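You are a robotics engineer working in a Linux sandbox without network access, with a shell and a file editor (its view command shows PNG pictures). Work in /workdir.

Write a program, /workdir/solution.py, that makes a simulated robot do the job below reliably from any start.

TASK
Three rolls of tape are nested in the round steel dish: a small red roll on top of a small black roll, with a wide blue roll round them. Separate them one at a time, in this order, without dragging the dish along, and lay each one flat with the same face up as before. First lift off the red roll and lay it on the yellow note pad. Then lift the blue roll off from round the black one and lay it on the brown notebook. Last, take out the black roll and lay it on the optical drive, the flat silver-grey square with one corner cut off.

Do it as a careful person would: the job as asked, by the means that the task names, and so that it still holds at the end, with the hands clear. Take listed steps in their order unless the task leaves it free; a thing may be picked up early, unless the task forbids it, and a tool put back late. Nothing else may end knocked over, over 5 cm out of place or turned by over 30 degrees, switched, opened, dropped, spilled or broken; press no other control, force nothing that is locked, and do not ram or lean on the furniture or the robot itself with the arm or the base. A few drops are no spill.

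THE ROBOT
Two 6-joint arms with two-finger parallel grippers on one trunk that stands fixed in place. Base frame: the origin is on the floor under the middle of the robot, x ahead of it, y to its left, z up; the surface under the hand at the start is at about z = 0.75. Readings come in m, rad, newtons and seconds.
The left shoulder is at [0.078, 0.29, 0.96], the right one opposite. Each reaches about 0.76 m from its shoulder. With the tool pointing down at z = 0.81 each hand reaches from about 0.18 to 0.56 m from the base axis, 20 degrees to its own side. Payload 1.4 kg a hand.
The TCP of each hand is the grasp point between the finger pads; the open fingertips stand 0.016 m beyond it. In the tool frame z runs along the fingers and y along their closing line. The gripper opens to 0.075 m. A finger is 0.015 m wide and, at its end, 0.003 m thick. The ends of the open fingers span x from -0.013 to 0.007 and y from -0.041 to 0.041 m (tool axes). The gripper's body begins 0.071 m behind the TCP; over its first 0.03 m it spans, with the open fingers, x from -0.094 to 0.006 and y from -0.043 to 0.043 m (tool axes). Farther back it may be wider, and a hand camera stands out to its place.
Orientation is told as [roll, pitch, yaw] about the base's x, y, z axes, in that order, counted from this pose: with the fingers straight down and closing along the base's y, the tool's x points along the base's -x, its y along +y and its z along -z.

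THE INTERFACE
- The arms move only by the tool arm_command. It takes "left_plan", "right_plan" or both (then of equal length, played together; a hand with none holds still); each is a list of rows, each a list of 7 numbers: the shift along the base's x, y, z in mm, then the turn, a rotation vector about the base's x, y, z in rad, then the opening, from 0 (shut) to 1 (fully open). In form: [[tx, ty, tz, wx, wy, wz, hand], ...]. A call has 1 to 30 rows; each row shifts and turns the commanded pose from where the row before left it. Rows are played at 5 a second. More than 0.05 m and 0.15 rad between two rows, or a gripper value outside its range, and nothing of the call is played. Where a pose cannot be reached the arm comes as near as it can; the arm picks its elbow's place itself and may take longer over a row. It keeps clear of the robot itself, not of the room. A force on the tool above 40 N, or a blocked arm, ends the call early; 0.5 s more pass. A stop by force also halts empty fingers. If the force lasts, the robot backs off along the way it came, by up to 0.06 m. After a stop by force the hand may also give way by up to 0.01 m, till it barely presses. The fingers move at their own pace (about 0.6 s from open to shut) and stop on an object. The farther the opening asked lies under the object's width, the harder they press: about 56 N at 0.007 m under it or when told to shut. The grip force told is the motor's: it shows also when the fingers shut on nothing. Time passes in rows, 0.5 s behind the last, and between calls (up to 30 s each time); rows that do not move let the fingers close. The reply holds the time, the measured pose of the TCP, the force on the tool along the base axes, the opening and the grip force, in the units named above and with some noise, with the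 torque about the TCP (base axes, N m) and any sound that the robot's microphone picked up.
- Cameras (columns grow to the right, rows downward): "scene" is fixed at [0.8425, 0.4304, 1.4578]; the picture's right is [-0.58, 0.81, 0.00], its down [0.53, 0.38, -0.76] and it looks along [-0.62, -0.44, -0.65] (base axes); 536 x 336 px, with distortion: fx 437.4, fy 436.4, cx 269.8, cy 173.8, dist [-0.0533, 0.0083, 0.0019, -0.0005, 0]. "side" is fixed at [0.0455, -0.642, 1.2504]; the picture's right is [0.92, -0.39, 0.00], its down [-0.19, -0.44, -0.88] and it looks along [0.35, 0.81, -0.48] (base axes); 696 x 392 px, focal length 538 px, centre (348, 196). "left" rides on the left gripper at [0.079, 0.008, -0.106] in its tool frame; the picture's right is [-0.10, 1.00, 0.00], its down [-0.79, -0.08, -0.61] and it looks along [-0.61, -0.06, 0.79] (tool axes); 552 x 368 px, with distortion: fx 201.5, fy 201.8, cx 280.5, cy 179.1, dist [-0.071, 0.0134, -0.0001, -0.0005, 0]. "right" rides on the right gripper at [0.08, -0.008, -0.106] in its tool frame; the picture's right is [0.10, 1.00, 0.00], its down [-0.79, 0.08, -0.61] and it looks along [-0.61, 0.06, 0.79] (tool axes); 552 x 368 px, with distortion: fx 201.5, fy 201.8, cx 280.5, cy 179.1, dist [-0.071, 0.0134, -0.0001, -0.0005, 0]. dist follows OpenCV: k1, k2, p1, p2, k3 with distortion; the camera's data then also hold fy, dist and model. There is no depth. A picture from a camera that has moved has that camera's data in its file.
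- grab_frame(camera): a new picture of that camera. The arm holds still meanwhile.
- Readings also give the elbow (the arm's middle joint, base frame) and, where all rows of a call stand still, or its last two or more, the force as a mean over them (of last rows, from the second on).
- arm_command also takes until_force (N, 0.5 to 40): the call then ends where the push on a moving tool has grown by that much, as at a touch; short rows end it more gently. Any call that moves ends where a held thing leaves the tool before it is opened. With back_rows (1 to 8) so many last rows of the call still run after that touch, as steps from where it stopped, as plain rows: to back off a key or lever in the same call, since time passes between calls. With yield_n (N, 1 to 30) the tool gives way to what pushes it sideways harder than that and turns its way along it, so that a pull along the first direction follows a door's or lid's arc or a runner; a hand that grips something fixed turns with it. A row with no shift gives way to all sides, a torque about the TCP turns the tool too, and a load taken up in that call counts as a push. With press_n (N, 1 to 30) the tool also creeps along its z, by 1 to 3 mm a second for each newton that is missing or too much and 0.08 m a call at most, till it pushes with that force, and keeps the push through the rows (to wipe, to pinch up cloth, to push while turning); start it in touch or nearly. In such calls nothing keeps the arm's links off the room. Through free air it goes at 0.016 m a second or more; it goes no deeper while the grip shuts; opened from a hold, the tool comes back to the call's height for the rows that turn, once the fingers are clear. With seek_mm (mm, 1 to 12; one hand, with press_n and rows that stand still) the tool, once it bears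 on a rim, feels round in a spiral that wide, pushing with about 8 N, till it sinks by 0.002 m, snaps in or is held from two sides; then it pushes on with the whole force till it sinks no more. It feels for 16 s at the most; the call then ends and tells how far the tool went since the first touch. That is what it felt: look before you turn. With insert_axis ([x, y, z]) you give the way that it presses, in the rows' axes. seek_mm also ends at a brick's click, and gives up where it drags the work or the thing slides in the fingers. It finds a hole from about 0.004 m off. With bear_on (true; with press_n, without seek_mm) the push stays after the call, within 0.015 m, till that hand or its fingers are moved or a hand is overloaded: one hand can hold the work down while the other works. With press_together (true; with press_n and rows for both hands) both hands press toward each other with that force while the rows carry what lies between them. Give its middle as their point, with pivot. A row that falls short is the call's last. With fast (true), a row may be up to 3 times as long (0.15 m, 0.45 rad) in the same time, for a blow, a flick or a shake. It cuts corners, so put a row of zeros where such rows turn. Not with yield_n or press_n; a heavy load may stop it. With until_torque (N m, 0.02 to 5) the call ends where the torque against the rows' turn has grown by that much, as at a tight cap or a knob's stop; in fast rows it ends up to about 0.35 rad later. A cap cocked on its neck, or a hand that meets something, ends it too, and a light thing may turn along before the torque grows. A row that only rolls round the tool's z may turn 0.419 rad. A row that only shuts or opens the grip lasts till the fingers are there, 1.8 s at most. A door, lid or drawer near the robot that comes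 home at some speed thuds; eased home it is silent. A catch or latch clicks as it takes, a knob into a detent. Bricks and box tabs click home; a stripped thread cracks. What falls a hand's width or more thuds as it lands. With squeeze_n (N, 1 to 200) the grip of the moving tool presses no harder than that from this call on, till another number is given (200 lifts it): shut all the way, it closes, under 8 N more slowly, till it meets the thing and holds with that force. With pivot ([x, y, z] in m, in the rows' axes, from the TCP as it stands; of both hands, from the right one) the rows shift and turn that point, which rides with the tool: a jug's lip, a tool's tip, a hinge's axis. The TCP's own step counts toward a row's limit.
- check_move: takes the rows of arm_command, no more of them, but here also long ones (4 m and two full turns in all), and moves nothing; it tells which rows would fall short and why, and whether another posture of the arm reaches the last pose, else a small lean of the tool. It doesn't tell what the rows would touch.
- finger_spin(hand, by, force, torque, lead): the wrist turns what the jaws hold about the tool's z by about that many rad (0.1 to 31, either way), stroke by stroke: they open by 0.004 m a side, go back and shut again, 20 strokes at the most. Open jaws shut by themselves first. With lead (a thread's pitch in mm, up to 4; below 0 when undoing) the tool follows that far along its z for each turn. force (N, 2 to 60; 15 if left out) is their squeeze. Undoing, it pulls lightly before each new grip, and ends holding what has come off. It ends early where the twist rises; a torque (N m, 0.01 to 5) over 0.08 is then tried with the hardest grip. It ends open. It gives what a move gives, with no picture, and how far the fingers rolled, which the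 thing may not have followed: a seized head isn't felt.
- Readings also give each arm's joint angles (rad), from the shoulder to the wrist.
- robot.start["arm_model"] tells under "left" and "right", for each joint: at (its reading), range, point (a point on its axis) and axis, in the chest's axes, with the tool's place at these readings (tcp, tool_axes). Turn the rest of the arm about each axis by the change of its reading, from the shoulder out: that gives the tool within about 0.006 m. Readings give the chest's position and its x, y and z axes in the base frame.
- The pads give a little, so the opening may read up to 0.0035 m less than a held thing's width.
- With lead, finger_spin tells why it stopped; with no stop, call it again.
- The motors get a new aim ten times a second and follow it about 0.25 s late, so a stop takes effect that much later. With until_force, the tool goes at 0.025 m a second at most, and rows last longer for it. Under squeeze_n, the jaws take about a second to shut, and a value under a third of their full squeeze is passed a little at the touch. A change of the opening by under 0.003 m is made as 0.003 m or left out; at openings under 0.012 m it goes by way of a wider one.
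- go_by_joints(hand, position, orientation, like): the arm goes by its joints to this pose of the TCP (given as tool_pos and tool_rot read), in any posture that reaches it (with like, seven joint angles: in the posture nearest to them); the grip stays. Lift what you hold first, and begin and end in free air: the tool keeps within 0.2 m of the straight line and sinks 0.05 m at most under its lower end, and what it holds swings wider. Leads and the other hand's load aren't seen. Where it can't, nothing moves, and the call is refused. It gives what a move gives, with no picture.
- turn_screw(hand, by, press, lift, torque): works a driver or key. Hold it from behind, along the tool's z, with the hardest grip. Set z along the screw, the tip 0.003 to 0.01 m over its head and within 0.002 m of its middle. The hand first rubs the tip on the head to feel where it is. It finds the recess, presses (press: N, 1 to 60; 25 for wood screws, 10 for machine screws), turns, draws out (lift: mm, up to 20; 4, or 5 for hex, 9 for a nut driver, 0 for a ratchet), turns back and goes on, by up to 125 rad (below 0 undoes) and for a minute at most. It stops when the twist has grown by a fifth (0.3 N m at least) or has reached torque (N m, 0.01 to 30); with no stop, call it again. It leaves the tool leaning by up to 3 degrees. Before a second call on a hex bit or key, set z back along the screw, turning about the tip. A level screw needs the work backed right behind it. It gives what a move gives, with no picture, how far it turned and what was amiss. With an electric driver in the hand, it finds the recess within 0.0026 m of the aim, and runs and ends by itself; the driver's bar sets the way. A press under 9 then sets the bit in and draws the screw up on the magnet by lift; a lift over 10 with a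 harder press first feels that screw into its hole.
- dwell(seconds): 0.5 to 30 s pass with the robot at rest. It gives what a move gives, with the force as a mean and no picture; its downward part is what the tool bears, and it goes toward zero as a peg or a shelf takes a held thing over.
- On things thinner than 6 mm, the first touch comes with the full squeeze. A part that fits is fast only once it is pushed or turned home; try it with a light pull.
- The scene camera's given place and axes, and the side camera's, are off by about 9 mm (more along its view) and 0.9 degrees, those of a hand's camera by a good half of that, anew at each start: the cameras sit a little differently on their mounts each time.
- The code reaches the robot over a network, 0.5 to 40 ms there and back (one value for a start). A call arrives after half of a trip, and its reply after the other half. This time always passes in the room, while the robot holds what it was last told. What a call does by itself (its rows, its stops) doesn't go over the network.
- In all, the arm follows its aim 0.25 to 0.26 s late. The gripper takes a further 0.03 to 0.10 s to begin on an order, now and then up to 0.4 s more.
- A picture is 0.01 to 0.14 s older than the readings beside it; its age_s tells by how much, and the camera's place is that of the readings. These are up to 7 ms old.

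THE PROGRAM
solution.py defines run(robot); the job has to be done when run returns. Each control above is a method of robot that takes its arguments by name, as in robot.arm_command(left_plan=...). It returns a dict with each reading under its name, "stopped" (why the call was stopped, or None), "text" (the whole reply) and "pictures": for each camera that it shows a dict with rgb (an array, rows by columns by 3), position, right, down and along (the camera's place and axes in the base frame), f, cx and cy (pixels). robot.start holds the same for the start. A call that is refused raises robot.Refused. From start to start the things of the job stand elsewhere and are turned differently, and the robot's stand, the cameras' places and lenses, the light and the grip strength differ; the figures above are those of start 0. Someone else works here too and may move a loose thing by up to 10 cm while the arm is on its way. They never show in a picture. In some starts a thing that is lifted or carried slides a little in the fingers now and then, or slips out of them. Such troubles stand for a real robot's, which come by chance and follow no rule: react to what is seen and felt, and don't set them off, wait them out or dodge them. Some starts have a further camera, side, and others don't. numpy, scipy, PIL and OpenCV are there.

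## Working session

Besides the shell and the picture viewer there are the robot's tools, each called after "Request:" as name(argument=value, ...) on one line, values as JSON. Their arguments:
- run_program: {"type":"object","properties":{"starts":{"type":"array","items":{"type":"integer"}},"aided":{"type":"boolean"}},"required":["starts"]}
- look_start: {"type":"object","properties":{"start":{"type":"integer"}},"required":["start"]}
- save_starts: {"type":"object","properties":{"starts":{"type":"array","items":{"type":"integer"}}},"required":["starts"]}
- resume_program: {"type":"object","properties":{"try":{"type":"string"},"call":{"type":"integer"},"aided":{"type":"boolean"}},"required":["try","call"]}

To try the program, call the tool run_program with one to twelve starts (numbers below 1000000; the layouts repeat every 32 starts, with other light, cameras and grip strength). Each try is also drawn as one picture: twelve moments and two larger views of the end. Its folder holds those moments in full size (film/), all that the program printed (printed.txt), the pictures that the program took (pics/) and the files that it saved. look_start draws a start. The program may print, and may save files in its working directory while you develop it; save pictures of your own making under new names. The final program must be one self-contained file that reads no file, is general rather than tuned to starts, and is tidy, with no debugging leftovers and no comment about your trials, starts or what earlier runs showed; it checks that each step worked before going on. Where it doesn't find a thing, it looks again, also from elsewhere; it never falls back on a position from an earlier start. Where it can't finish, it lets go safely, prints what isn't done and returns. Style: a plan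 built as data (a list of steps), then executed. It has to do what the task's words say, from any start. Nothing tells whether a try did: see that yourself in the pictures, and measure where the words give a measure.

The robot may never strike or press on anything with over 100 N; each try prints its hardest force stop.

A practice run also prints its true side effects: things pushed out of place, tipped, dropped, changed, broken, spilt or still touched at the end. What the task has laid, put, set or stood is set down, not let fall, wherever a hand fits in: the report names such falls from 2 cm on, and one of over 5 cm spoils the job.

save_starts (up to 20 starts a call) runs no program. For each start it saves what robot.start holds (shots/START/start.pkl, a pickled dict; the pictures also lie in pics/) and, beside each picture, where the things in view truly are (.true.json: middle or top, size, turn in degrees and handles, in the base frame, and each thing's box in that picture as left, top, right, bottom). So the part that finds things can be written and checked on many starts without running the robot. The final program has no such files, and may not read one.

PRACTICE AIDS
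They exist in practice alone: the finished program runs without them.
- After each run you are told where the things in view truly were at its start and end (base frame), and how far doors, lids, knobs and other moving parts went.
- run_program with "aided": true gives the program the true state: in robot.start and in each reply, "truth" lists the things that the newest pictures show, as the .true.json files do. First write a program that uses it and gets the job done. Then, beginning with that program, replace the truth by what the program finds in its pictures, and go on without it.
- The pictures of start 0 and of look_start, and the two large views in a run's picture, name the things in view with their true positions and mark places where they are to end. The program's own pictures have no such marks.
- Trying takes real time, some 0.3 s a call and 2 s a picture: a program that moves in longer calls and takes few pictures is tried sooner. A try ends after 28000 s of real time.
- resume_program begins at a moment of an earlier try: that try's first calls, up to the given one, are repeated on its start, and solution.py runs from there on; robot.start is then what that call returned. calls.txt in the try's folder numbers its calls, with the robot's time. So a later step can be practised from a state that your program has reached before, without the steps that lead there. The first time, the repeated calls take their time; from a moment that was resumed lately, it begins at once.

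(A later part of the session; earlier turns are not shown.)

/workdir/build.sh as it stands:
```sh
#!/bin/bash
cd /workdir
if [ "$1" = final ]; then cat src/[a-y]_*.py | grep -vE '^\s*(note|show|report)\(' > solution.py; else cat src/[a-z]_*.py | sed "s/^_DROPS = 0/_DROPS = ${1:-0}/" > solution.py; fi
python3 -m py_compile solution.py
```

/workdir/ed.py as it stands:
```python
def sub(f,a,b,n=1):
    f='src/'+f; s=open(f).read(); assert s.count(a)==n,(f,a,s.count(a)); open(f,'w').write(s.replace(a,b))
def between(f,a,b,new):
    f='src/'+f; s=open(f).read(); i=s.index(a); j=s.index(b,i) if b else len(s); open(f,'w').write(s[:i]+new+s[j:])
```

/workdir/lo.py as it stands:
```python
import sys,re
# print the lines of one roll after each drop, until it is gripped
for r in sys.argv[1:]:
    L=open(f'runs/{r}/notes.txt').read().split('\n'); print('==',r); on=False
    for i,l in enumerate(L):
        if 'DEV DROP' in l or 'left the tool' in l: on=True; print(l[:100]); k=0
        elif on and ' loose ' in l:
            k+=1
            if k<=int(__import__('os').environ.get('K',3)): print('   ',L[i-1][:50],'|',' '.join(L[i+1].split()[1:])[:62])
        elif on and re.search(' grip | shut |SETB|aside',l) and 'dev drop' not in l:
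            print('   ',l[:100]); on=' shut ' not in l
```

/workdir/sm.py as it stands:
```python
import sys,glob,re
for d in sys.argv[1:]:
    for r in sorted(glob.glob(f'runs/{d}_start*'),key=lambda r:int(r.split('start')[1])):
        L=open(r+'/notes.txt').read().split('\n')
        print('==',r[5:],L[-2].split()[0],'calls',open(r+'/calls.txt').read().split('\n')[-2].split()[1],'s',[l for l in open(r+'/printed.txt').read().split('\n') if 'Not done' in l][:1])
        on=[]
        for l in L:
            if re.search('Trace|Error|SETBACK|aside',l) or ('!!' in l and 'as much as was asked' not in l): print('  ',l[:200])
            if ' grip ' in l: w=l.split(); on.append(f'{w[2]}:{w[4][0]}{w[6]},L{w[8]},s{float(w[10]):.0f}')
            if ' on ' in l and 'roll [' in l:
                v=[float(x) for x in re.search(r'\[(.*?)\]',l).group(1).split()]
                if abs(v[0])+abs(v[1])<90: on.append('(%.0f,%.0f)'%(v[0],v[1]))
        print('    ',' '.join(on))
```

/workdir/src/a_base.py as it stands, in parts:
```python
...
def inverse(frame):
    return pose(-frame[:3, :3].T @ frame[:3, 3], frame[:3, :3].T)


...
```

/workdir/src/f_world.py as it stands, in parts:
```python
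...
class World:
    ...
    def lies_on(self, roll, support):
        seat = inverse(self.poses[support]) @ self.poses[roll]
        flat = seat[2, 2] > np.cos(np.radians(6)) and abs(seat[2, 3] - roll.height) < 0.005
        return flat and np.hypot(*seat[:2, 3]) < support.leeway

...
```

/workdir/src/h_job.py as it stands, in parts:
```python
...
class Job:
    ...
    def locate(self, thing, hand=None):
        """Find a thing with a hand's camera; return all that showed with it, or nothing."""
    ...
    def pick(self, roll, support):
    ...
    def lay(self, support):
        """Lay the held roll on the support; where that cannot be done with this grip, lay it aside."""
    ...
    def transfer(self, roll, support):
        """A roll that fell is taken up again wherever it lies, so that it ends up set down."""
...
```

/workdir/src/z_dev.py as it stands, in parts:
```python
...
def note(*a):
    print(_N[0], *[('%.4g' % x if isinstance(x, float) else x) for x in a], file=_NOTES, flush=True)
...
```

View /workdir/runs/020_start17/film.png

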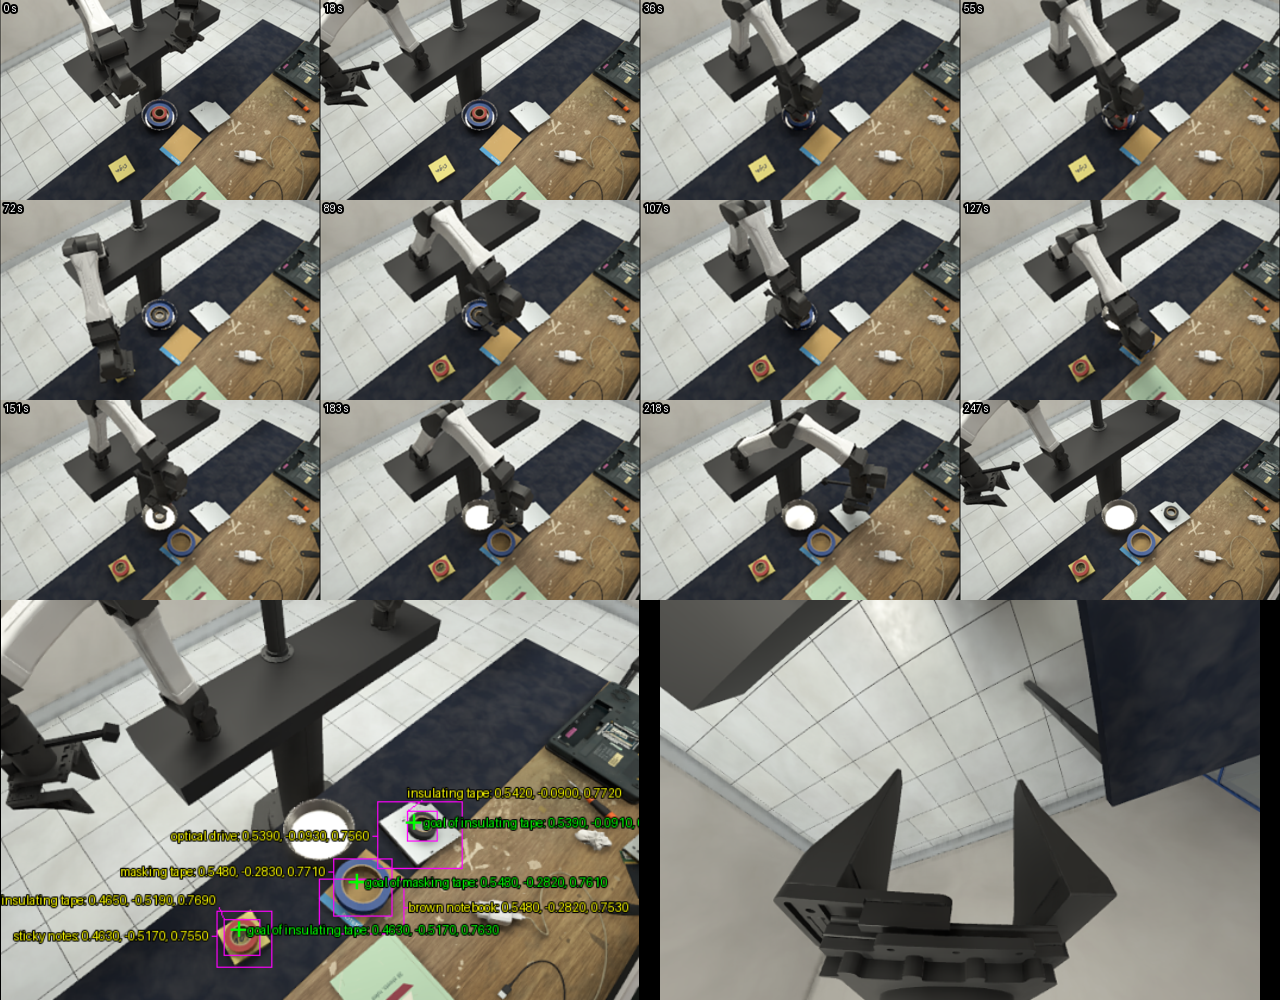

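```bash
cd /workdir && for s in 15 16; do grep -A1 "see red\|see yellow" runs/020_start$s/notes.txt | grep -v "^--" | awk '$1>60 && $1<232' | cut -c1-110 | paste - - | awk '{$1=$1};1' | cut -c1-170 | tail -12; echo; done; grep -E "^(10[0-9]|9[0-9]) " runs/020_start17/notes.txt | grep -E "held|shut|DROP|SETB" | head
```

```text
70 see yellow note pad [0.74 0.99 1. ] 70 at [0.519, -0.219, 0.76] tilt 0 err [-1.8 2.5 -0. ] r lift -3.4 skew [-0.49 0.89] sd [0.9 0.5 0.6] el
73 see red roll [1. 0.86 0.94] 73 at [0.522, -0.217, 0.779] tilt 0 err [-1.2 5.9 0.5] r lift -3.8 skew [-0.22 0.85] sd [0.9 0.6 0.7] e
73 see yellow note pad [0.67 0.99 1. ] 73 at [0.521, -0.215, 0.76] tilt 0 err [-0.3 5.6 -0. ] r lift -3.7 skew [-0.23 0.8 ] sd [0.9 0.6 0.6] el
142 see red roll [0.87 0.84 0.92] 142 at [0.518, -0.22, 0.779] tilt 0 err [-5.3 3. 0.5] r lift -5.7 skew [-0.68 1.29] sd [1.8 0.6 0.8] e
142 see yellow note pad None 142 see brown notebook [0.55 0.78 0.79]
218 see red roll [1. 0.81 0.93] 218 at [0.519, -0.221, 0.779] tilt 0 err [-4. 2. 0.5] r lift -2.6 skew [-0.27 1.06] sd [1.8 0.8 0.8]
218 see yellow note pad [0.64 1. 1. ] 218 at [0.518, -0.22, 0.76] tilt 0 err [-2.7 1.5 -0. ] r lift -3.0 skew [-0.38 0.61] sd [1.1 0.6 0.7] el
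220 see red roll [1. 0.83 0.94] 220 at [0.521, -0.222, 0.779] tilt 0 err [-2.3 1.3 0.5] r lift -2.6 skew [-0.36 0.79] sd [1.2 0.7 0.8]
220 see yellow note pad [0.7 0.99 1. ] 220 at [0.52, -0.22, 0.76] tilt 0 err [-1.1 0.9 -0. ] r lift -2.8 skew [-0.39 0.43] sd [0.9 0.5 0.6] elb
223 see red roll [1. 0.83 0.93] 223 at [0.521, -0.221, 0.779] tilt 0 err [-2.1 1.5 0.5] r lift -2.3 skew [-0.38 0.44] sd [0.8 0.6 0.6]
225 see red roll [1. 0.81 0.93] 225 at [0.521, -0.222, 0.779] tilt 0 err [-2.3 1.5 0.5] r lift -2.2 skew [-0.32 0.52] sd [0.5 0.4 0.4]
230 see red roll [0.99 0.8 0.93] 230 at [0.521, -0.22, 0.779] tilt 0 err [-2.2 2.7 0.5] r lift -2.3 skew [-0.3 0.54] sd [0.4 0.4 0.4] e

66 see yellow note pad [0.59 0.95 0.63] 66 at [0.519, -0.266, 0.76] tilt 0 err [-0.6 -0.9 -0. ] r lift -0.2 skew [-0.43 -1.65] sd [0.6 0.5 0.6] el
72 see red roll [1. 0.9 0.97] 72 at [0.523, -0.268, 0.779] tilt 0 err [ 0. -2.2 0.5] r lift -1.8 skew [-0.49 -1.4 ] sd [0.9 0.7 0.7] e
72 see yellow note pad [0.67 0.99 0.78] 72 at [0.521, -0.267, 0.76] tilt 0 err [ 1. -2.2 -0. ] r lift -1.2 skew [-0.53 -1.55] sd [1. 0.6 0.7] el
75 see red roll [0.48 0.92 0.94] 75 at [0.53, -0.267, 0.779] tilt 0 err [ 7.3 -1.2 0.5] r lift -0.6 skew [-0.61 -1.21] sd [3.4 0.7 1. ] el
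75 see yellow note pad [0.3 0.99 0.7 ] 75 at [0.528, -0.266, 0.76] tilt 0 err [ 7.8 -1.5 -0. ] r lift -1.5 skew [-0.7 -1.61] sd [1.6 0.5 0.5] el
134 see red roll [0.52 0.77 0.89] 134 at [0.512, -0.291, 0.779] tilt 0 err [-11.1 -25. 0.5] l lift -6.9 skew [2.94 4.1 ] sd [3.2 0.7 1. ]
223 see red roll [1. 0.92 0.96] 223 at [0.522, -0.265, 0.779] tilt 0 err [-1. 0.5 0.5] r lift -1.6 skew [-0.63 -1.47] sd [1.6 0.9 0.8]
223 see yellow note pad [0.64 0.97 0.73] 223 at [0.521, -0.263, 0.76] tilt 0 err [ 0.9 1.8 -0. ] r lift -0.4 skew [-0.08 -1.79] sd [1.2 0.5 0.5] e
225 see red roll [1. 0.89 0.97] 225 at [0.523, -0.266, 0.779] tilt 0 err [ 0. -0.4 0.5] r lift -1.7 skew [-0.12 -1.74] sd [0.9 0.7 0.7]
225 see yellow note pad [0.67 0.97 0.75] 225 at [0.521, -0.266, 0.76] tilt 0 err [ 0.6 -0.7 -0. ] r lift -0.5 skew [-0.39 -1.5 ] sd [1. 0.5 0.5] e
228 see red roll [1. 0.91 0.97] 228 at [0.522, -0.267, 0.779] tilt 0 err [-1.2 -1.1 0.5] r lift -1.0 skew [-0.44 -1.45] sd [0.6 0.5 0.5]
230 see red roll [1. 0.9 0.95] 230 at [0.521, -0.269, 0.779] tilt 0 err [-1.5 -3.1 0.5] r lift -1.0 skew [-0.45 -1.48] sd [0.5 0.4 0.4]

90 SETBACK dev drop
94 held [ -4.98 -46.3    4.01] [15.66 -0.45] 0.015
96 held [  8.   -47.09  14.33] [22.54  4.12] 0.015
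100 held [  7.96 -47.15  14.36] [22.5   4.12] 0.015
104 held [  7.95 -47.12  14.35] [22.5   4.12] 0.015
106 held [  7.87 -47.18  14.47] [22.42  4.06] 0.015
```

```bash
cd /workdir && python3 - <<'E'
from ed import *
between('h_job.py','    def transfer','    def withdraw','''    def transfer(self, roll, support):
        """A roll that fell is taken up again wherever it lies, so that it ends up set down."""
        def laid():
            return not self.dropped and self.world.lies_on(roll, support)

        if not self.grip:
            if not self.dropped and not laid():
                self.locate(support)
            if support not in self.locate(roll) and laid():
                self.locate(support)
            note("on", roll.name, (inverse(self.world.poses[support]) @ self.world.poses[roll])[:3, 3] * 1000)
            if laid():
                return True
            self.pick(roll, support)
        self.lay(support)
        return False

''')
E
./build.sh 101
```

```text
(no output)
```

Request:
run_program(starts=[11,12,19,20,21,22,23,24], aided=true)

```text
start 11: the program ran to its end; ended at 385 s after 247 calls; force stops 0; side effects: none; picture: runs/021_start11/film.png
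truly, at the start (base frame, m): insulating tape middle [0.4, -0.04, 0.792], turned -90.0 degrees; sticky notes middle [0.398, -0.305, 0.755], turned 18.0 degrees; masking tape middle [0.4, -0.04, 0.776], turned -90.0 degrees; brown notebook middle [0.585, -0.011, 0.753], turned 125.0 degrees; insulating tape middle [0.4, -0.04, 0.773], turned -90.0 degrees; optical drive middle [0.384, 0.239, 0.756], turned -79.0 degrees; steel parts dish middle [0.4, -0.04, 0.771], turned -90.0 degrees; brown notebook cover middle [0.585, -0.011, 0.758], turned to -0.0 degrees (shut 0.0, open 180.0)
truly, at the end (base frame, m): insulating tape middle [0.398, -0.306, 0.769], turned -146.0 degrees; sticky notes middle [0.398, -0.305, 0.755], turned 19.0 degrees; masking tape middle [0.579, -0.01, 0.771], turned -92.0 degrees; brown notebook middle [0.585, -0.011, 0.753], turned 125.0 degrees; insulating tape middle [0.392, 0.238, 0.772], turned -54.0 degrees; optical drive middle [0.384, 0.239, 0.756], turned -79.0 degrees
truly, parts that move: brown notebook cover turns from 0 (shut) to 180 (open) degrees: -0 at the start, -0 to -0 on the way, -0 at the end; green notebook cover turns from 0 (shut) to 180 (open) degrees: -0 at the start, -0 to -0 on the way, -0 at the end; laptop lid turns from 0 (shut) to 130 (open) degrees: -0 at the start, -0 to -0 on the way, -0 at the end; battery lock slider slides from 0 (shut) to 6 (open) mm: 0 at the start, 0 to 0 on the way, 0 at the end
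Setback in 'lay the red roll on the yellow note pad': dev drop
Setback in 'lay the blue roll on the brown notebook': dev drop
Setback in 'lay the black roll on the optical drive': dev drop

start 12: the program ran to its end; ended at 411 s after 269 calls; force stops 0; side effects: none; picture: runs/021_start12/film.png
truly, at the start (base frame, m): insulating tape middle [0.511, -0.09, 0.792], turned -90.0 degrees; sticky notes middle [0.483, -0.318, 0.755], turned 80.0 degrees; masking tape middle [0.511, -0.09, 0.776], turned -90.0 degrees; brown notebook middle [0.681, -0.09, 0.753], turned 0.0 degrees; insulating tape middle [0.511, -0.09, 0.773], turned -90.0 degrees; optical drive middle [0.643, 0.116, 0.756], turned 36.0 degrees; steel parts dish middle [0.511, -0.09, 0.771], turned -90.0 degrees; brown notebook cover middle [0.681, -0.09, 0.758], turned to -0.0 degrees (shut 0.0, open 180.0)
truly, at the end (base frame, m): insulating tape middle [0.479, -0.317, 0.769], turned -122.0 degrees; sticky notes middle [0.483, -0.318, 0.755], turned 80.0 degrees; masking tape middle [0.681, -0.091, 0.771], turned -94.0 degrees; brown notebook middle [0.681, -0.09, 0.753], turned 0.0 degrees; insulating tape middle [0.635, 0.114, 0.772], turned -62.0 degrees; optical drive middle [0.643, 0.116, 0.756], turned 36.0 degrees
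truly, parts that move: brown notebook cover turns from 0 (shut) to 180 (open) degrees: -0 at the start, -0 to -0 on the way, -0 at the end; green notebook cover turns from 0 (shut) to 180 (open) degrees: -0 at the start, -0 to -0 on the way, -0 at the end; laptop lid turns from 0 (shut) to 130 (open) degrees: -0 at the start, -0 to -0 on the way, -0 at the end
Setback in 'lay the red roll on the yellow note pad': dev drop
Setback in 'lay the blue roll on the brown notebook': dev drop
Setback in 'lay the black roll on the optical drive': dev drop
Setback in 'lay the black roll on the optical drive': the black roll is not where it was
Setback in 'lay the black roll on the optical drive': the optical drive is not where it was

start 19: the program ran to its end; ended at 310 s after 232 calls; force stops 0; side effects: none; picture: runs/021_start19/film.png
truly, at the start (base frame, m): insulating tape middle [0.35, -0.121, 0.792], turned -90.0 degrees; sticky notes middle [0.356, -0.43, 0.755], turned 92.0 degrees; masking tape middle [0.35, -0.121, 0.776], turned -90.0 degrees; brown notebook middle [0.55, -0.086, 0.753], turned -97.0 degrees; insulating tape middle [0.35, -0.121, 0.773], turned -90.0 degrees; optical drive middle [0.534, 0.134, 0.756], turned 72.0 degrees; steel parts dish middle [0.35, -0.121, 0.771], turned -90.0 degrees; brown notebook cover middle [0.55, -0.087, 0.758], turned to -0.0 degrees (shut 0.0, open 180.0); green notebook cover middle [0.689, -0.336, 0.757], turned to -0.0 degrees (shut 0.0, open 180.0); green notebook middle [0.689, -0.335, 0.753], turned -94.0 degrees
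truly, at the end (base frame, m): insulating tape middle [0.356, -0.432, 0.769], turned -151.0 degrees; sticky notes middle [0.356, -0.43, 0.755], turned 92.0 degrees; masking tape middle [0.55, -0.093, 0.771], turned -100.0 degrees; brown notebook middle [0.55, -0.086, 0.753], turned -97.0 degrees; insulating tape middle [0.537, 0.135, 0.772], turned 11.0 degrees; optical drive middle [0.534, 0.134, 0.756], turned 72.0 degrees
truly, parts that move: brown notebook cover turns from 0 (shut) to 180 (open) degrees: -0 at the start, -0 to -0 on the way, -0 at the end; green notebook cover turns from 0 (shut) to 180 (open) degrees: -0 at the start, -0 to -0 on the way, -0 at the end
Setback in 'lay the red roll on the yellow note pad': dev drop
Setback in 'lay the blue roll on the brown notebook': dev drop
Setback in 'lay the black roll on the optical drive': dev drop

start 20: the program ran to its end; ended at 250 s after 184 calls; force stops 0; side effects: insulating tape tipped; picture: runs/021_start20/film.png
truly, at the start (base frame, m): insulating tape middle [0.4, -0.209, 0.792], turned -90.0 degrees; sticky notes middle [0.554, -0.4, 0.755], turned -140.0 degrees; masking tape middle [0.4, -0.209, 0.776], turned -90.0 degrees; brown notebook middle [0.557, -0.239, 0.753], turned 161.0 degrees; insulating tape middle [0.4, -0.209, 0.773], turned -90.0 degrees; optical drive middle [0.482, 0.002, 0.756], turned 150.0 degrees; steel parts dish middle [0.4, -0.209, 0.771], turned -90.0 degrees; brown notebook cover middle [0.556, -0.239, 0.758], turned to -0.0 degrees (shut 0.0, open 180.0)
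truly, at the end (base frame, m): insulating tape middle [0.556, -0.401, 0.769], turned -117.0 degrees; sticky notes middle [0.554, -0.4, 0.755], turned -140.0 degrees; masking tape middle [0.557, -0.239, 0.771], turned -97.0 degrees; brown notebook middle [0.557, -0.239, 0.753], turned 161.0 degrees; insulating tape middle [0.485, -0.001, 0.772], turned 61.0 degrees; optical drive middle [0.482, 0.002, 0.756], turned 150.0 degrees
truly, parts that move: brown notebook cover turns from 0 (shut) to 180 (open) degrees: -0 at the start, -0 to -0 on the way, -0 at the end; green notebook cover turns from 0 (shut) to 180 (open) degrees: -0 at the start, -0 to -0 on the way, -0 at the end
Setback in 'lay the red roll on the yellow note pad': dev drop
Setback in 'lay the blue roll on the brown notebook': dev drop
Setback in 'lay the black roll on the optical drive': dev drop

start 21: the program ran to its end; ended at 276 s after 206 calls; force stops 0; side effects: none; picture: runs/021_start21/film.png
truly, at the start (base frame, m): insulating tape middle [0.45, 0.182, 0.792], turned -90.0 degrees; sticky notes middle [0.444, -0.057, 0.755], turned -178.0 degrees; masking tape middle [0.45, 0.182, 0.776], turned -90.0 degrees; brown notebook middle [0.611, 0.241, 0.753], turned -173.0 degrees; insulating tape middle [0.45, 0.182, 0.773], turned -90.0 degrees; optical drive middle [0.455, 0.481, 0.756], turned 17.0 degrees; steel parts dish middle [0.45, 0.182, 0.771], turned -90.0 degrees; brown notebook cover middle [0.611, 0.241, 0.758], turned to -0.0 degrees (shut 0.0, open 180.0)
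truly, at the end (base frame, m): insulating tape middle [0.444, -0.058, 0.769], turned -106.0 degrees; sticky notes middle [0.444, -0.057, 0.755], turned -178.0 degrees; masking tape middle [0.609, 0.241, 0.771], turned -64.0 degrees; brown notebook middle [0.611, 0.241, 0.753], turned -173.0 degrees; insulating tape middle [0.456, 0.48, 0.772], turned -83.0 degrees; optical drive middle [0.455, 0.481, 0.756], turned 17.0 degrees
truly, parts that move: brown notebook cover turns from 0 (shut) to 180 (open) degrees: -0 at the start, -0 to -0 on the way, -0 at the end; green notebook cover turns from 0 (shut) to 180 (open) degrees: -0 at the start, -0 to -0 on the way, -0 at the end; memory clip on the battery side slides from 0 (shut) to 4 (open) mm: 0 at the start, 0 to 0 on the way, 0 at the end; laptop lid turns from 0 (shut) to 130 (open) degrees: -0 at the start, -0 to -0 on the way, -0 at the end; battery lock slider slides from 0 (shut) to 6 (open) mm: 0 at the start, 0 to 0 on the way, 0 at the end
Setback in 'lay the red roll on the yellow note pad': dev drop
Setback in 'lay the blue roll on the brown notebook': dev drop
Setback in 'lay the black roll on the optical drive': dev drop

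start 22: the program ran to its end; ended at 249 s after 174 calls; force stops 0; side effects: none; picture: runs/021_start22/film.png
truly, at the start (base frame, m): insulating tape middle [0.4, 0.089, 0.792], turned -90.0 degrees; sticky notes middle [0.514, -0.183, 0.755], turned -155.0 degrees; masking tape middle [0.4, 0.089, 0.776], turned -90.0 degrees; brown notebook middle [0.576, -0.022, 0.753], turned -169.0 degrees; insulating tape middle [0.4, 0.089, 0.773], turned -90.0 degrees; optical drive middle [0.504, 0.272, 0.756], turned -136.0 degrees; steel parts dish middle [0.4, 0.089, 0.771], turned -90.0 degrees; brown notebook cover middle [0.576, -0.022, 0.758], turned to -0.0 degrees (shut 0.0, open 180.0)
truly, at the end (base frame, m): insulating tape middle [0.515, -0.186, 0.769], turned -118.0 degrees; sticky notes middle [0.514, -0.183, 0.755], turned -155.0 degrees; masking tape middle [0.587, -0.029, 0.771], turned -124.0 degrees; brown notebook middle [0.576, -0.022, 0.753], turned -169.0 degrees; insulating tape middle [0.504, 0.275, 0.772], turned -63.0 degrees; optical drive middle [0.505, 0.272, 0.756], turned -136.0 degrees
truly, parts that move: brown notebook cover turns from 0 (shut) to 180 (open) degrees: -0 at the start, -0 to -0 on the way, -0 at the end; green notebook cover turns from 0 (shut) to 180 (open) degrees: -0 at the start, -0 to -0 on the way, -0 at the end; laptop lid turns from 0 (shut) to 130 (open) degrees: -0 at the start, -0 to -0 on the way, -0 at the end; memory clip on the battery side slides from 0 (shut) to 4 (open) mm: 0 at the start, 0 to 0 on the way, 0 at the end; battery lock slider slides from 0 (shut) to 6 (open) mm: 0 at the start, 0 to 0 on the way, 0 at the end
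Setback in 'lay the red roll on the yellow note pad': dev drop
Setback in 'lay the blue roll on the brown notebook': dev drop
Setback in 'lay the black roll on the optical drive': dev drop

start 23: the program ran to its end; ended at 255 s after 209 calls; force stops 0; side effects: none; picture: runs/021_start23/film.png
truly, at the start (base frame, m): insulating tape middle [0.4, -0.271, 0.792], turned -90.0 degrees; sticky notes middle [0.504, -0.429, 0.755], turned 162.0 degrees; masking tape middle [0.4, -0.271, 0.776], turned -90.0 degrees; brown notebook middle [0.57, -0.271, 0.753], turned 0.0 degrees; insulating tape middle [0.4, -0.271, 0.773], turned -90.0 degrees; optical drive middle [0.508, -0.098, 0.756], turned 101.0 degrees; steel parts dish middle [0.4, -0.271, 0.771], turned -90.0 degrees; brown notebook cover middle [0.57, -0.271, 0.758], turned to -0.0 degrees (shut 0.0, open 180.0)
truly, at the end (base frame, m): insulating tape middle [0.503, -0.431, 0.769], turned -121.0 degrees; sticky notes middle [0.504, -0.429, 0.755], turned 162.0 degrees; masking tape middle [0.568, -0.273, 0.771], turned -90.0 degrees; brown notebook middle [0.57, -0.271, 0.753], turned 0.0 degrees; insulating tape middle [0.51, -0.098, 0.772], turned -66.0 degrees; optical drive middle [0.508, -0.098, 0.756], turned 101.0 degrees; steel parts dish middle [0.4, -0.271, 0.771], turned -90.0 degrees
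truly, parts that move: brown notebook cover turns from 0 (shut) to 180 (open) degrees: -0 at the start, -0 to -0 on the way, -0 at the end; green notebook cover turns from 0 (shut) to 180 (open) degrees: -0 at the start, -0 to -0 on the way, -0 at the end
Setback in 'lay the red roll on the yellow note pad': dev drop
Setback in 'lay the blue roll on the brown notebook': dev drop
Setback in 'lay the black roll on the optical drive': dev drop

start 24: the program ran to its end; ended at 351 s after 261 calls; force stops 0; side effects: none; picture: runs/021_start24/film.png
truly, at the start (base frame, m): insulating tape middle [0.35, -0.039, 0.792], turned -90.0 degrees; sticky notes middle [0.466, -0.338, 0.755], turned -54.0 degrees; masking tape middle [0.35, -0.039, 0.776], turned -90.0 degrees; brown notebook middle [0.55, 0.04, 0.753], turned -4.0 degrees; insulating tape middle [0.35, -0.039, 0.773], turned -90.0 degrees; optical drive middle [0.355, 0.242, 0.756], turned 12.0 degrees; steel parts dish middle [0.35, -0.039, 0.771], turned -90.0 degrees; brown notebook cover middle [0.551, 0.04, 0.758], turned to -0.0 degrees (shut 0.0, open 180.0); usb charger middle [0.704, -0.038, 0.764], turned 124.0 degrees
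truly, at the end (base frame, m): insulating tape middle [0.466, -0.338, 0.769], turned -140.0 degrees; sticky notes middle [0.466, -0.338, 0.755], turned -54.0 degrees; masking tape middle [0.55, 0.041, 0.771], turned -94.0 degrees; brown notebook middle [0.55, 0.04, 0.753], turned -4.0 degrees; insulating tape middle [0.357, 0.243, 0.772], turned 0.0 degrees; optical drive middle [0.355, 0.242, 0.756], turned 12.0 degrees
truly, parts that move: brown notebook cover turns from 0 (shut) to 180 (open) degrees: -0 at the start, -0 to -0 on the way, -0 at the end; green notebook cover turns from 0 (shut) to 180 (open) degrees: -0 at the start, -0 to -0 on the way, -0 at the end
Setback in 'lay the red roll on the yellow note pad': dev drop
Setback in 'lay the blue roll on the brown notebook': the fingers do not line up with the blue roll
Setback in 'lay the blue roll on the brown notebook': dev drop
Setback in 'lay the black roll on the optical drive': dev drop
```

```bash
cd /workdir && python3 sm.py 021 | grep -v "dev drop"; K=2 python3 lo.py 021_start20 021_start12 021_start22 021_start19 021_start11| cut -c1-130; grep -E "miss" runs/021_start24/notes.txt | head -12; grep -E "seat|touch" runs/021_start{22,19,11,12}/notes.txt
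```

```text
== 021_start11 245 calls 385.2 s []
     red:r0,L15,s0 red:r0,L15,s0 (-1,-2) blue:l-1,L30,s0 blue:l1,L35,s0 blue:r-1,L30,s0 (4,4) black:l0,L15,s0 black:l0,L25,s0 (4,5) (3,4) (-0,-2)
== 021_start12 267 calls 410.7 s []
   201 SETBACK the black roll is not where it was
   236 SETBACK the optical drive is not where it was
     red:r0,L15,s0 red:r0,L15,s0 (1,5) blue:r1,L45,s0 blue:r1,L45,s0 (3,0) black:l0,L40,s0 black:l0,L40,s0 black:l-1,L40,s0 black:l-1,L40,s0 (-9,4) (0,-0) (1,4)
== 021_start19 230 calls 310.4 s []
     red:r0,L15,s0 red:r0,L15,s0 (-0,-1) blue:r-1,L15,s0 blue:r-1,L15,s0 (6,1) black:l0,L15,s0 black:l0,L15,s0 black:l0,L15,s-60 (2,0) (5,2) (-0,-1)
== 021_start20 182 calls 250.4 s []
     red:r0,L15,s0 red:r0,L15,s0 (1,-2) blue:r-1,L15,s0 (-0,-1) black:r0,L15,s0 black:l1,L15,s-15 black:l0,L30,s-15 (-2,-1) (-1,-1) (1,-3)
== 021_start21 203 calls 275.7 s []
     red:l0,L20,s0 red:l0,L20,s0 (1,-5) blue:l1,L25,s0 blue:l1,L25,s0 (1,1) black:l0,L15,s0 black:l0,L15,s45 (2,-2) (1,0) (1,-5)
== 021_start22 172 calls 249.1 s []
     red:r0,L15,s0 red:r0,L15,s0 (-1,-3) blue:l-1,L30,s0 blue:l1,L30,s0 (-10,8) black:l0,L15,s0 black:l0,L15,s0 (-2,-6) (-10,10) (-1,-3)
== 021_start23 207 calls 255.4 s []
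     red:r0,L15,s0 red:r0,L15,s0 (-1,-2) blue:r1,L15,s0 blue:r-1,L15,s0 (-2,-2) black:r0,L15,s0 black:r0,L15,s0 (-0,0) (-2,-2) (-1,-3)
== 021_start24 259 calls 351.1 s []
   115 SETBACK the fingers do not line up with the blue roll
     red:r0,L15,s0 red:r0,L15,s0 (-0,-0) blue:l-1,L25,s0 blue:l-1,L20,s0 blue:l-1,L15,s-15 blue:l-1,L15,s0 (-4,2) black:l0,L15,s0 black:l0,L15,s-30 (3,0) (-0,2) (0,0)
== 021_start20
29 DEV DROP red roll 2
    34   see red roll [1.   0.91 0.94] | at [0.43, -0.214, 0.81] tilt 1 err [0.6 1.8 2.7] r lift -2.9 s
    36   see red roll [1.   0.9  0.93] | at [0.43, -0.218, 0.807] tilt 1 err [ 0.9 -1.9 -1. ] r lift -4
    36 grip red roll right side 0 lean 15 swing 0 depth 0.012 cost 1.894
    48 shut 0.059
86 DEV DROP blue roll 4
    110 grip black roll right side 0 lean 15 swing 0 depth 0.014 cost 1.76
    122 shut 0.059
124 DEV DROP black roll 5
    130   see black roll [1.   0.71 0.71] | at [0.48, -0.104, 0.774] tilt 80 err [-7.1 3.4 5.9] r lift -3.
    132   see black roll [1.   0.78 0.73] | at [0.485, -0.107, 0.768] tilt 81 err [-2.1 0.2 -0.4] r lift -
    132 grip black roll left side 1 lean 15 swing -15 depth 0.014 cost 12.6
    138 grip black roll left side 0 lean 30 swing -15 depth 0.014 cost 6.533
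    154 shut 0.0605
== 021_start12
34 DEV DROP red roll 3
    39   see red roll [1.   0.96 0.95] | at [0.502, -0.126, 0.809] tilt 0 err [ 0.5 -0.3 1.3] r lift -2
    41   see red roll [1.   0.96 0.92] | at [0.503, -0.127, 0.807] tilt 0 err [ 0.9 -0.9 -0.3] r lift -
    41 grip red roll right side 0 lean 15 swing 0 depth 0.012 cost 2.379
    57 shut 0.0608
111 DEV DROP blue roll 4
    117   see blue roll [1.   0.94 0.95] | at [0.539, -0.106, 0.817] tilt 9 err [-3.6 2.7 0.3] r lift -1.
    119   see blue roll [0.89 0.92 0.94] | at [0.541, -0.108, 0.819] tilt 8 err [-2.2 0.8 2.6] r lift 1.6
    119 grip blue roll right side 1 lean 45 swing 0 depth 0.015 cost 23.37
    137 shut 0.0174
190 DEV DROP black roll 3
    196   see black roll [1.   0.87 0.93] | at [0.526, -0.058, 0.789] tilt 1 err [-0.8 7.9 6.2] l lift 6.9
    198   see black roll [0.59 0.83 0.95] | at [0.527, -0.056, 0.788] tilt 2 err [-0.5 9.9 5.8] l lift 3.1
    198 grip black roll left side -1 lean 40 swing 0 depth 0.014 cost 20.82
    201 SETBACK the black roll is not where it was
    208 grip black roll left side -1 lean 40 swing 0 depth 0.014 cost 20.82
    223 shut 0.0148
== 021_start22
30 DEV DROP red roll 4
    36   see red roll [1.   0.95 0.96] | at [0.408, 0.062, 0.808] tilt 0 err [-1.6 8.8 0.6] r lift -7.3
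    38   see red roll [0.97 0.91 0.89] | at [0.404, 0.064, 0.808] tilt 0 err [-5.9 11.5 0.3] r lift -8.
    38 grip red roll right side 0 lean 15 swing 0 depth 0.012 cost 2.507
    49 shut 0.0591
92 DEV DROP blue roll 5
    116 grip black roll left side 0 lean 15 swing 0 depth 0.014 cost 2.015
    126 shut 0.0608
128 DEV DROP black roll 0
    133   see black roll [1.   0.99 0.99] | at [0.393, 0.078, 0.785] tilt 0 err [ -3.6 -12.3 2.5] l lift -
    135   see black roll [1.   0.98 0.98] | at [0.397, 0.084, 0.781] tilt 1 err [ 0. -6.1 -1.3] l lift -8.
    135 grip black roll left side 0 lean 15 swing 0 depth 0.014 cost 2.002
    147 shut 0.0608
== 021_start19
33 DEV DROP red roll 3
    38   see red roll [1.   0.93 0.95] | at [0.368, -0.153, 0.81] tilt 4 err [-0.6 3.9 1.7] r lift -3.4
    40   see red roll [1.   0.88 0.9 ] | at [0.371, -0.157, 0.807] tilt 5 err [ 2.4 0.1 -1.5] r lift -5
    40 grip red roll right side 0 lean 15 swing 0 depth 0.012 cost 1.713
    55 shut 0.0603
102 DEV DROP blue roll 3
    108   see blue roll [1.   0.84 0.99] | at [0.376, -0.088, 0.818] tilt 9 err [-3.6 5.6 1.7] r lift -2.
    110   see blue roll [0.96 0.82 0.99] | at [0.381, -0.092, 0.813] tilt 9 err [ 0.8 2.5 -3.5] r lift -6
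    110 grip blue roll right side -1 lean 15 swing 0 depth 0.015 cost 3.127
    131 shut 0.0178
179 DEV DROP black roll 4
    185   see black roll [1.   0.97 0.95] | at [0.365, -0.109, 0.783] tilt 1 err [ -3.6 -10.6 0.4] l lift 
    187   see black roll [1.   0.94 0.94] | at [0.361, -0.106, 0.787] tilt 1 err [-8.3 -8.3 4.2] l lift -9
    187 grip black roll left side 0 lean 15 swing -60 depth 0.014 cost 4.774
    203 shut 0.0608
== 021_start11
30 DEV DROP red roll 4
    35   see red roll [1.   0.94 0.93] | at [0.394, -0.079, 0.81] tilt 5 err [-2.5 10. 0.9] r lift -7.1
    37   see red roll [0.82 0.88 0.89] | at [0.389, -0.07, 0.809] tilt 4 err [-7.2 19.1 -0.3] r lift -8
    37 grip red roll right side 0 lean 15 swing 0 depth 0.012 cost 2.008
    49 shut 0.0606
101 DEV DROP blue roll 4
    107   see blue roll None | at [0.456, -0.097, 0.833] tilt 1 err [-6. 18.3 31.8] l lift -1
    109   see blue roll None | at [0.452, -0.099, 0.833] tilt 1 err [-10.2 16.4 31.8] l lift 
    125 grip blue roll right side -1 lean 30 swing 0 depth 0.015 cost 6.667
    148 shut 0.0181
197 DEV DROP black roll 3
    203   see black roll [1.   0.86 0.93] | at [0.391, -0.002, 0.796] tilt 27 err [ 0.8 -0.2 -0.4] l lift 
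    205   see black roll [1.   0.87 0.92] | at [0.388, -0.004, 0.796] tilt 28 err [-2. -2.2 -0.3] l lift -
    205 grip black roll left side 0 lean 25 swing 0 depth 0.014 cost 4.236
    218 shut 0.0601
23 miss [-0.37 -0.78 -1.17]
46 miss [ 1.3  -1.86 -0.34]
51 miss [ 2.14  0.13 -0.14]
92 miss [ 1.51 -1.16 -0.25]
95 miss [0.49 0.9  0.28]
100 miss [ 0.31  1.73 -1.07]
105 miss [1.01 1.8  0.13]
110 miss [2.21 1.56 0.06]
115 miss [ 1.1   1.81 -0.08]
130 miss [1.85 2.01 0.42]
135 miss [2.91 0.36 0.24]
140 miss [ 0.47  0.5  -0.94]
runs/021_start22/notes.txt:53 seat [ 0.  0. 19.] 0
runs/021_start22/notes.txt:61 touch [ 5.14 -0.4   0.92]
runs/021_start22/notes.txt:96 seat [ 0.  0. 25.] 0.2618
runs/021_start22/notes.txt:105 touch [ 2.93 -0.29  5.05]
runs/021_start22/notes.txt:151 seat [ 0.  0. 19.] 0
runs/021_start22/notes.txt:159 touch [-0.12  1.38  0.75]
runs/021_start19/notes.txt:59 seat [ 0.  0. 19.] 0
runs/021_start19/notes.txt:71 touch [-0.01 -1.17 -0.47]
runs/021_start19/notes.txt:135 seat [ 0.  0. 25.] 0
runs/021_start19/notes.txt:147 touch [-1.36 -1.89 -0.58]
runs/021_start19/notes.txt:207 seat [ 0.  0. 19.] 0.3608
runs/021_start19/notes.txt:217 touch [1.46 1.33 1.3 ]
runs/021_start11/notes.txt:53 seat [ 0.  0. 19.] 0
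runs/021_start11/notes.txt:65 touch [-0.08 -0.76 -0.22]
runs/021_start11/notes.txt:152 seat [-3.49  1.96 25.  ] 2.124
runs/021_start11/notes.txt:164 touch [-2.37 -0.76  0.32]
runs/021_start11/notes.txt:222 seat [ 0.  0. 19.] 0
runs/021_start11/notes.txt:232 touch [ 5.58 -1.26  0.8 ]
runs/021_start12/notes.txt:61 seat [ 0.  0. 19.] 0
runs/021_start12/notes.txt:74 touch [ 1.64 -0.01  0.73]
runs/021_start12/notes.txt:141 seat [ 0.  0. 25.] 5.417
runs/021_start12/notes.txt:155 touch [ 2.38 -0.05  0.25]
runs/021_start12/notes.txt:229 seat [ 0.  0. 19.] 0
runs/021_start12/notes.txt:240 seat [ 0.  0. 19.] 0
runs/021_start12/notes.txt:251 touch [ 2.67 -2.19 -1.98]
```

```bash
cd /workdir && ./build.sh
```

```text
(no output)
```

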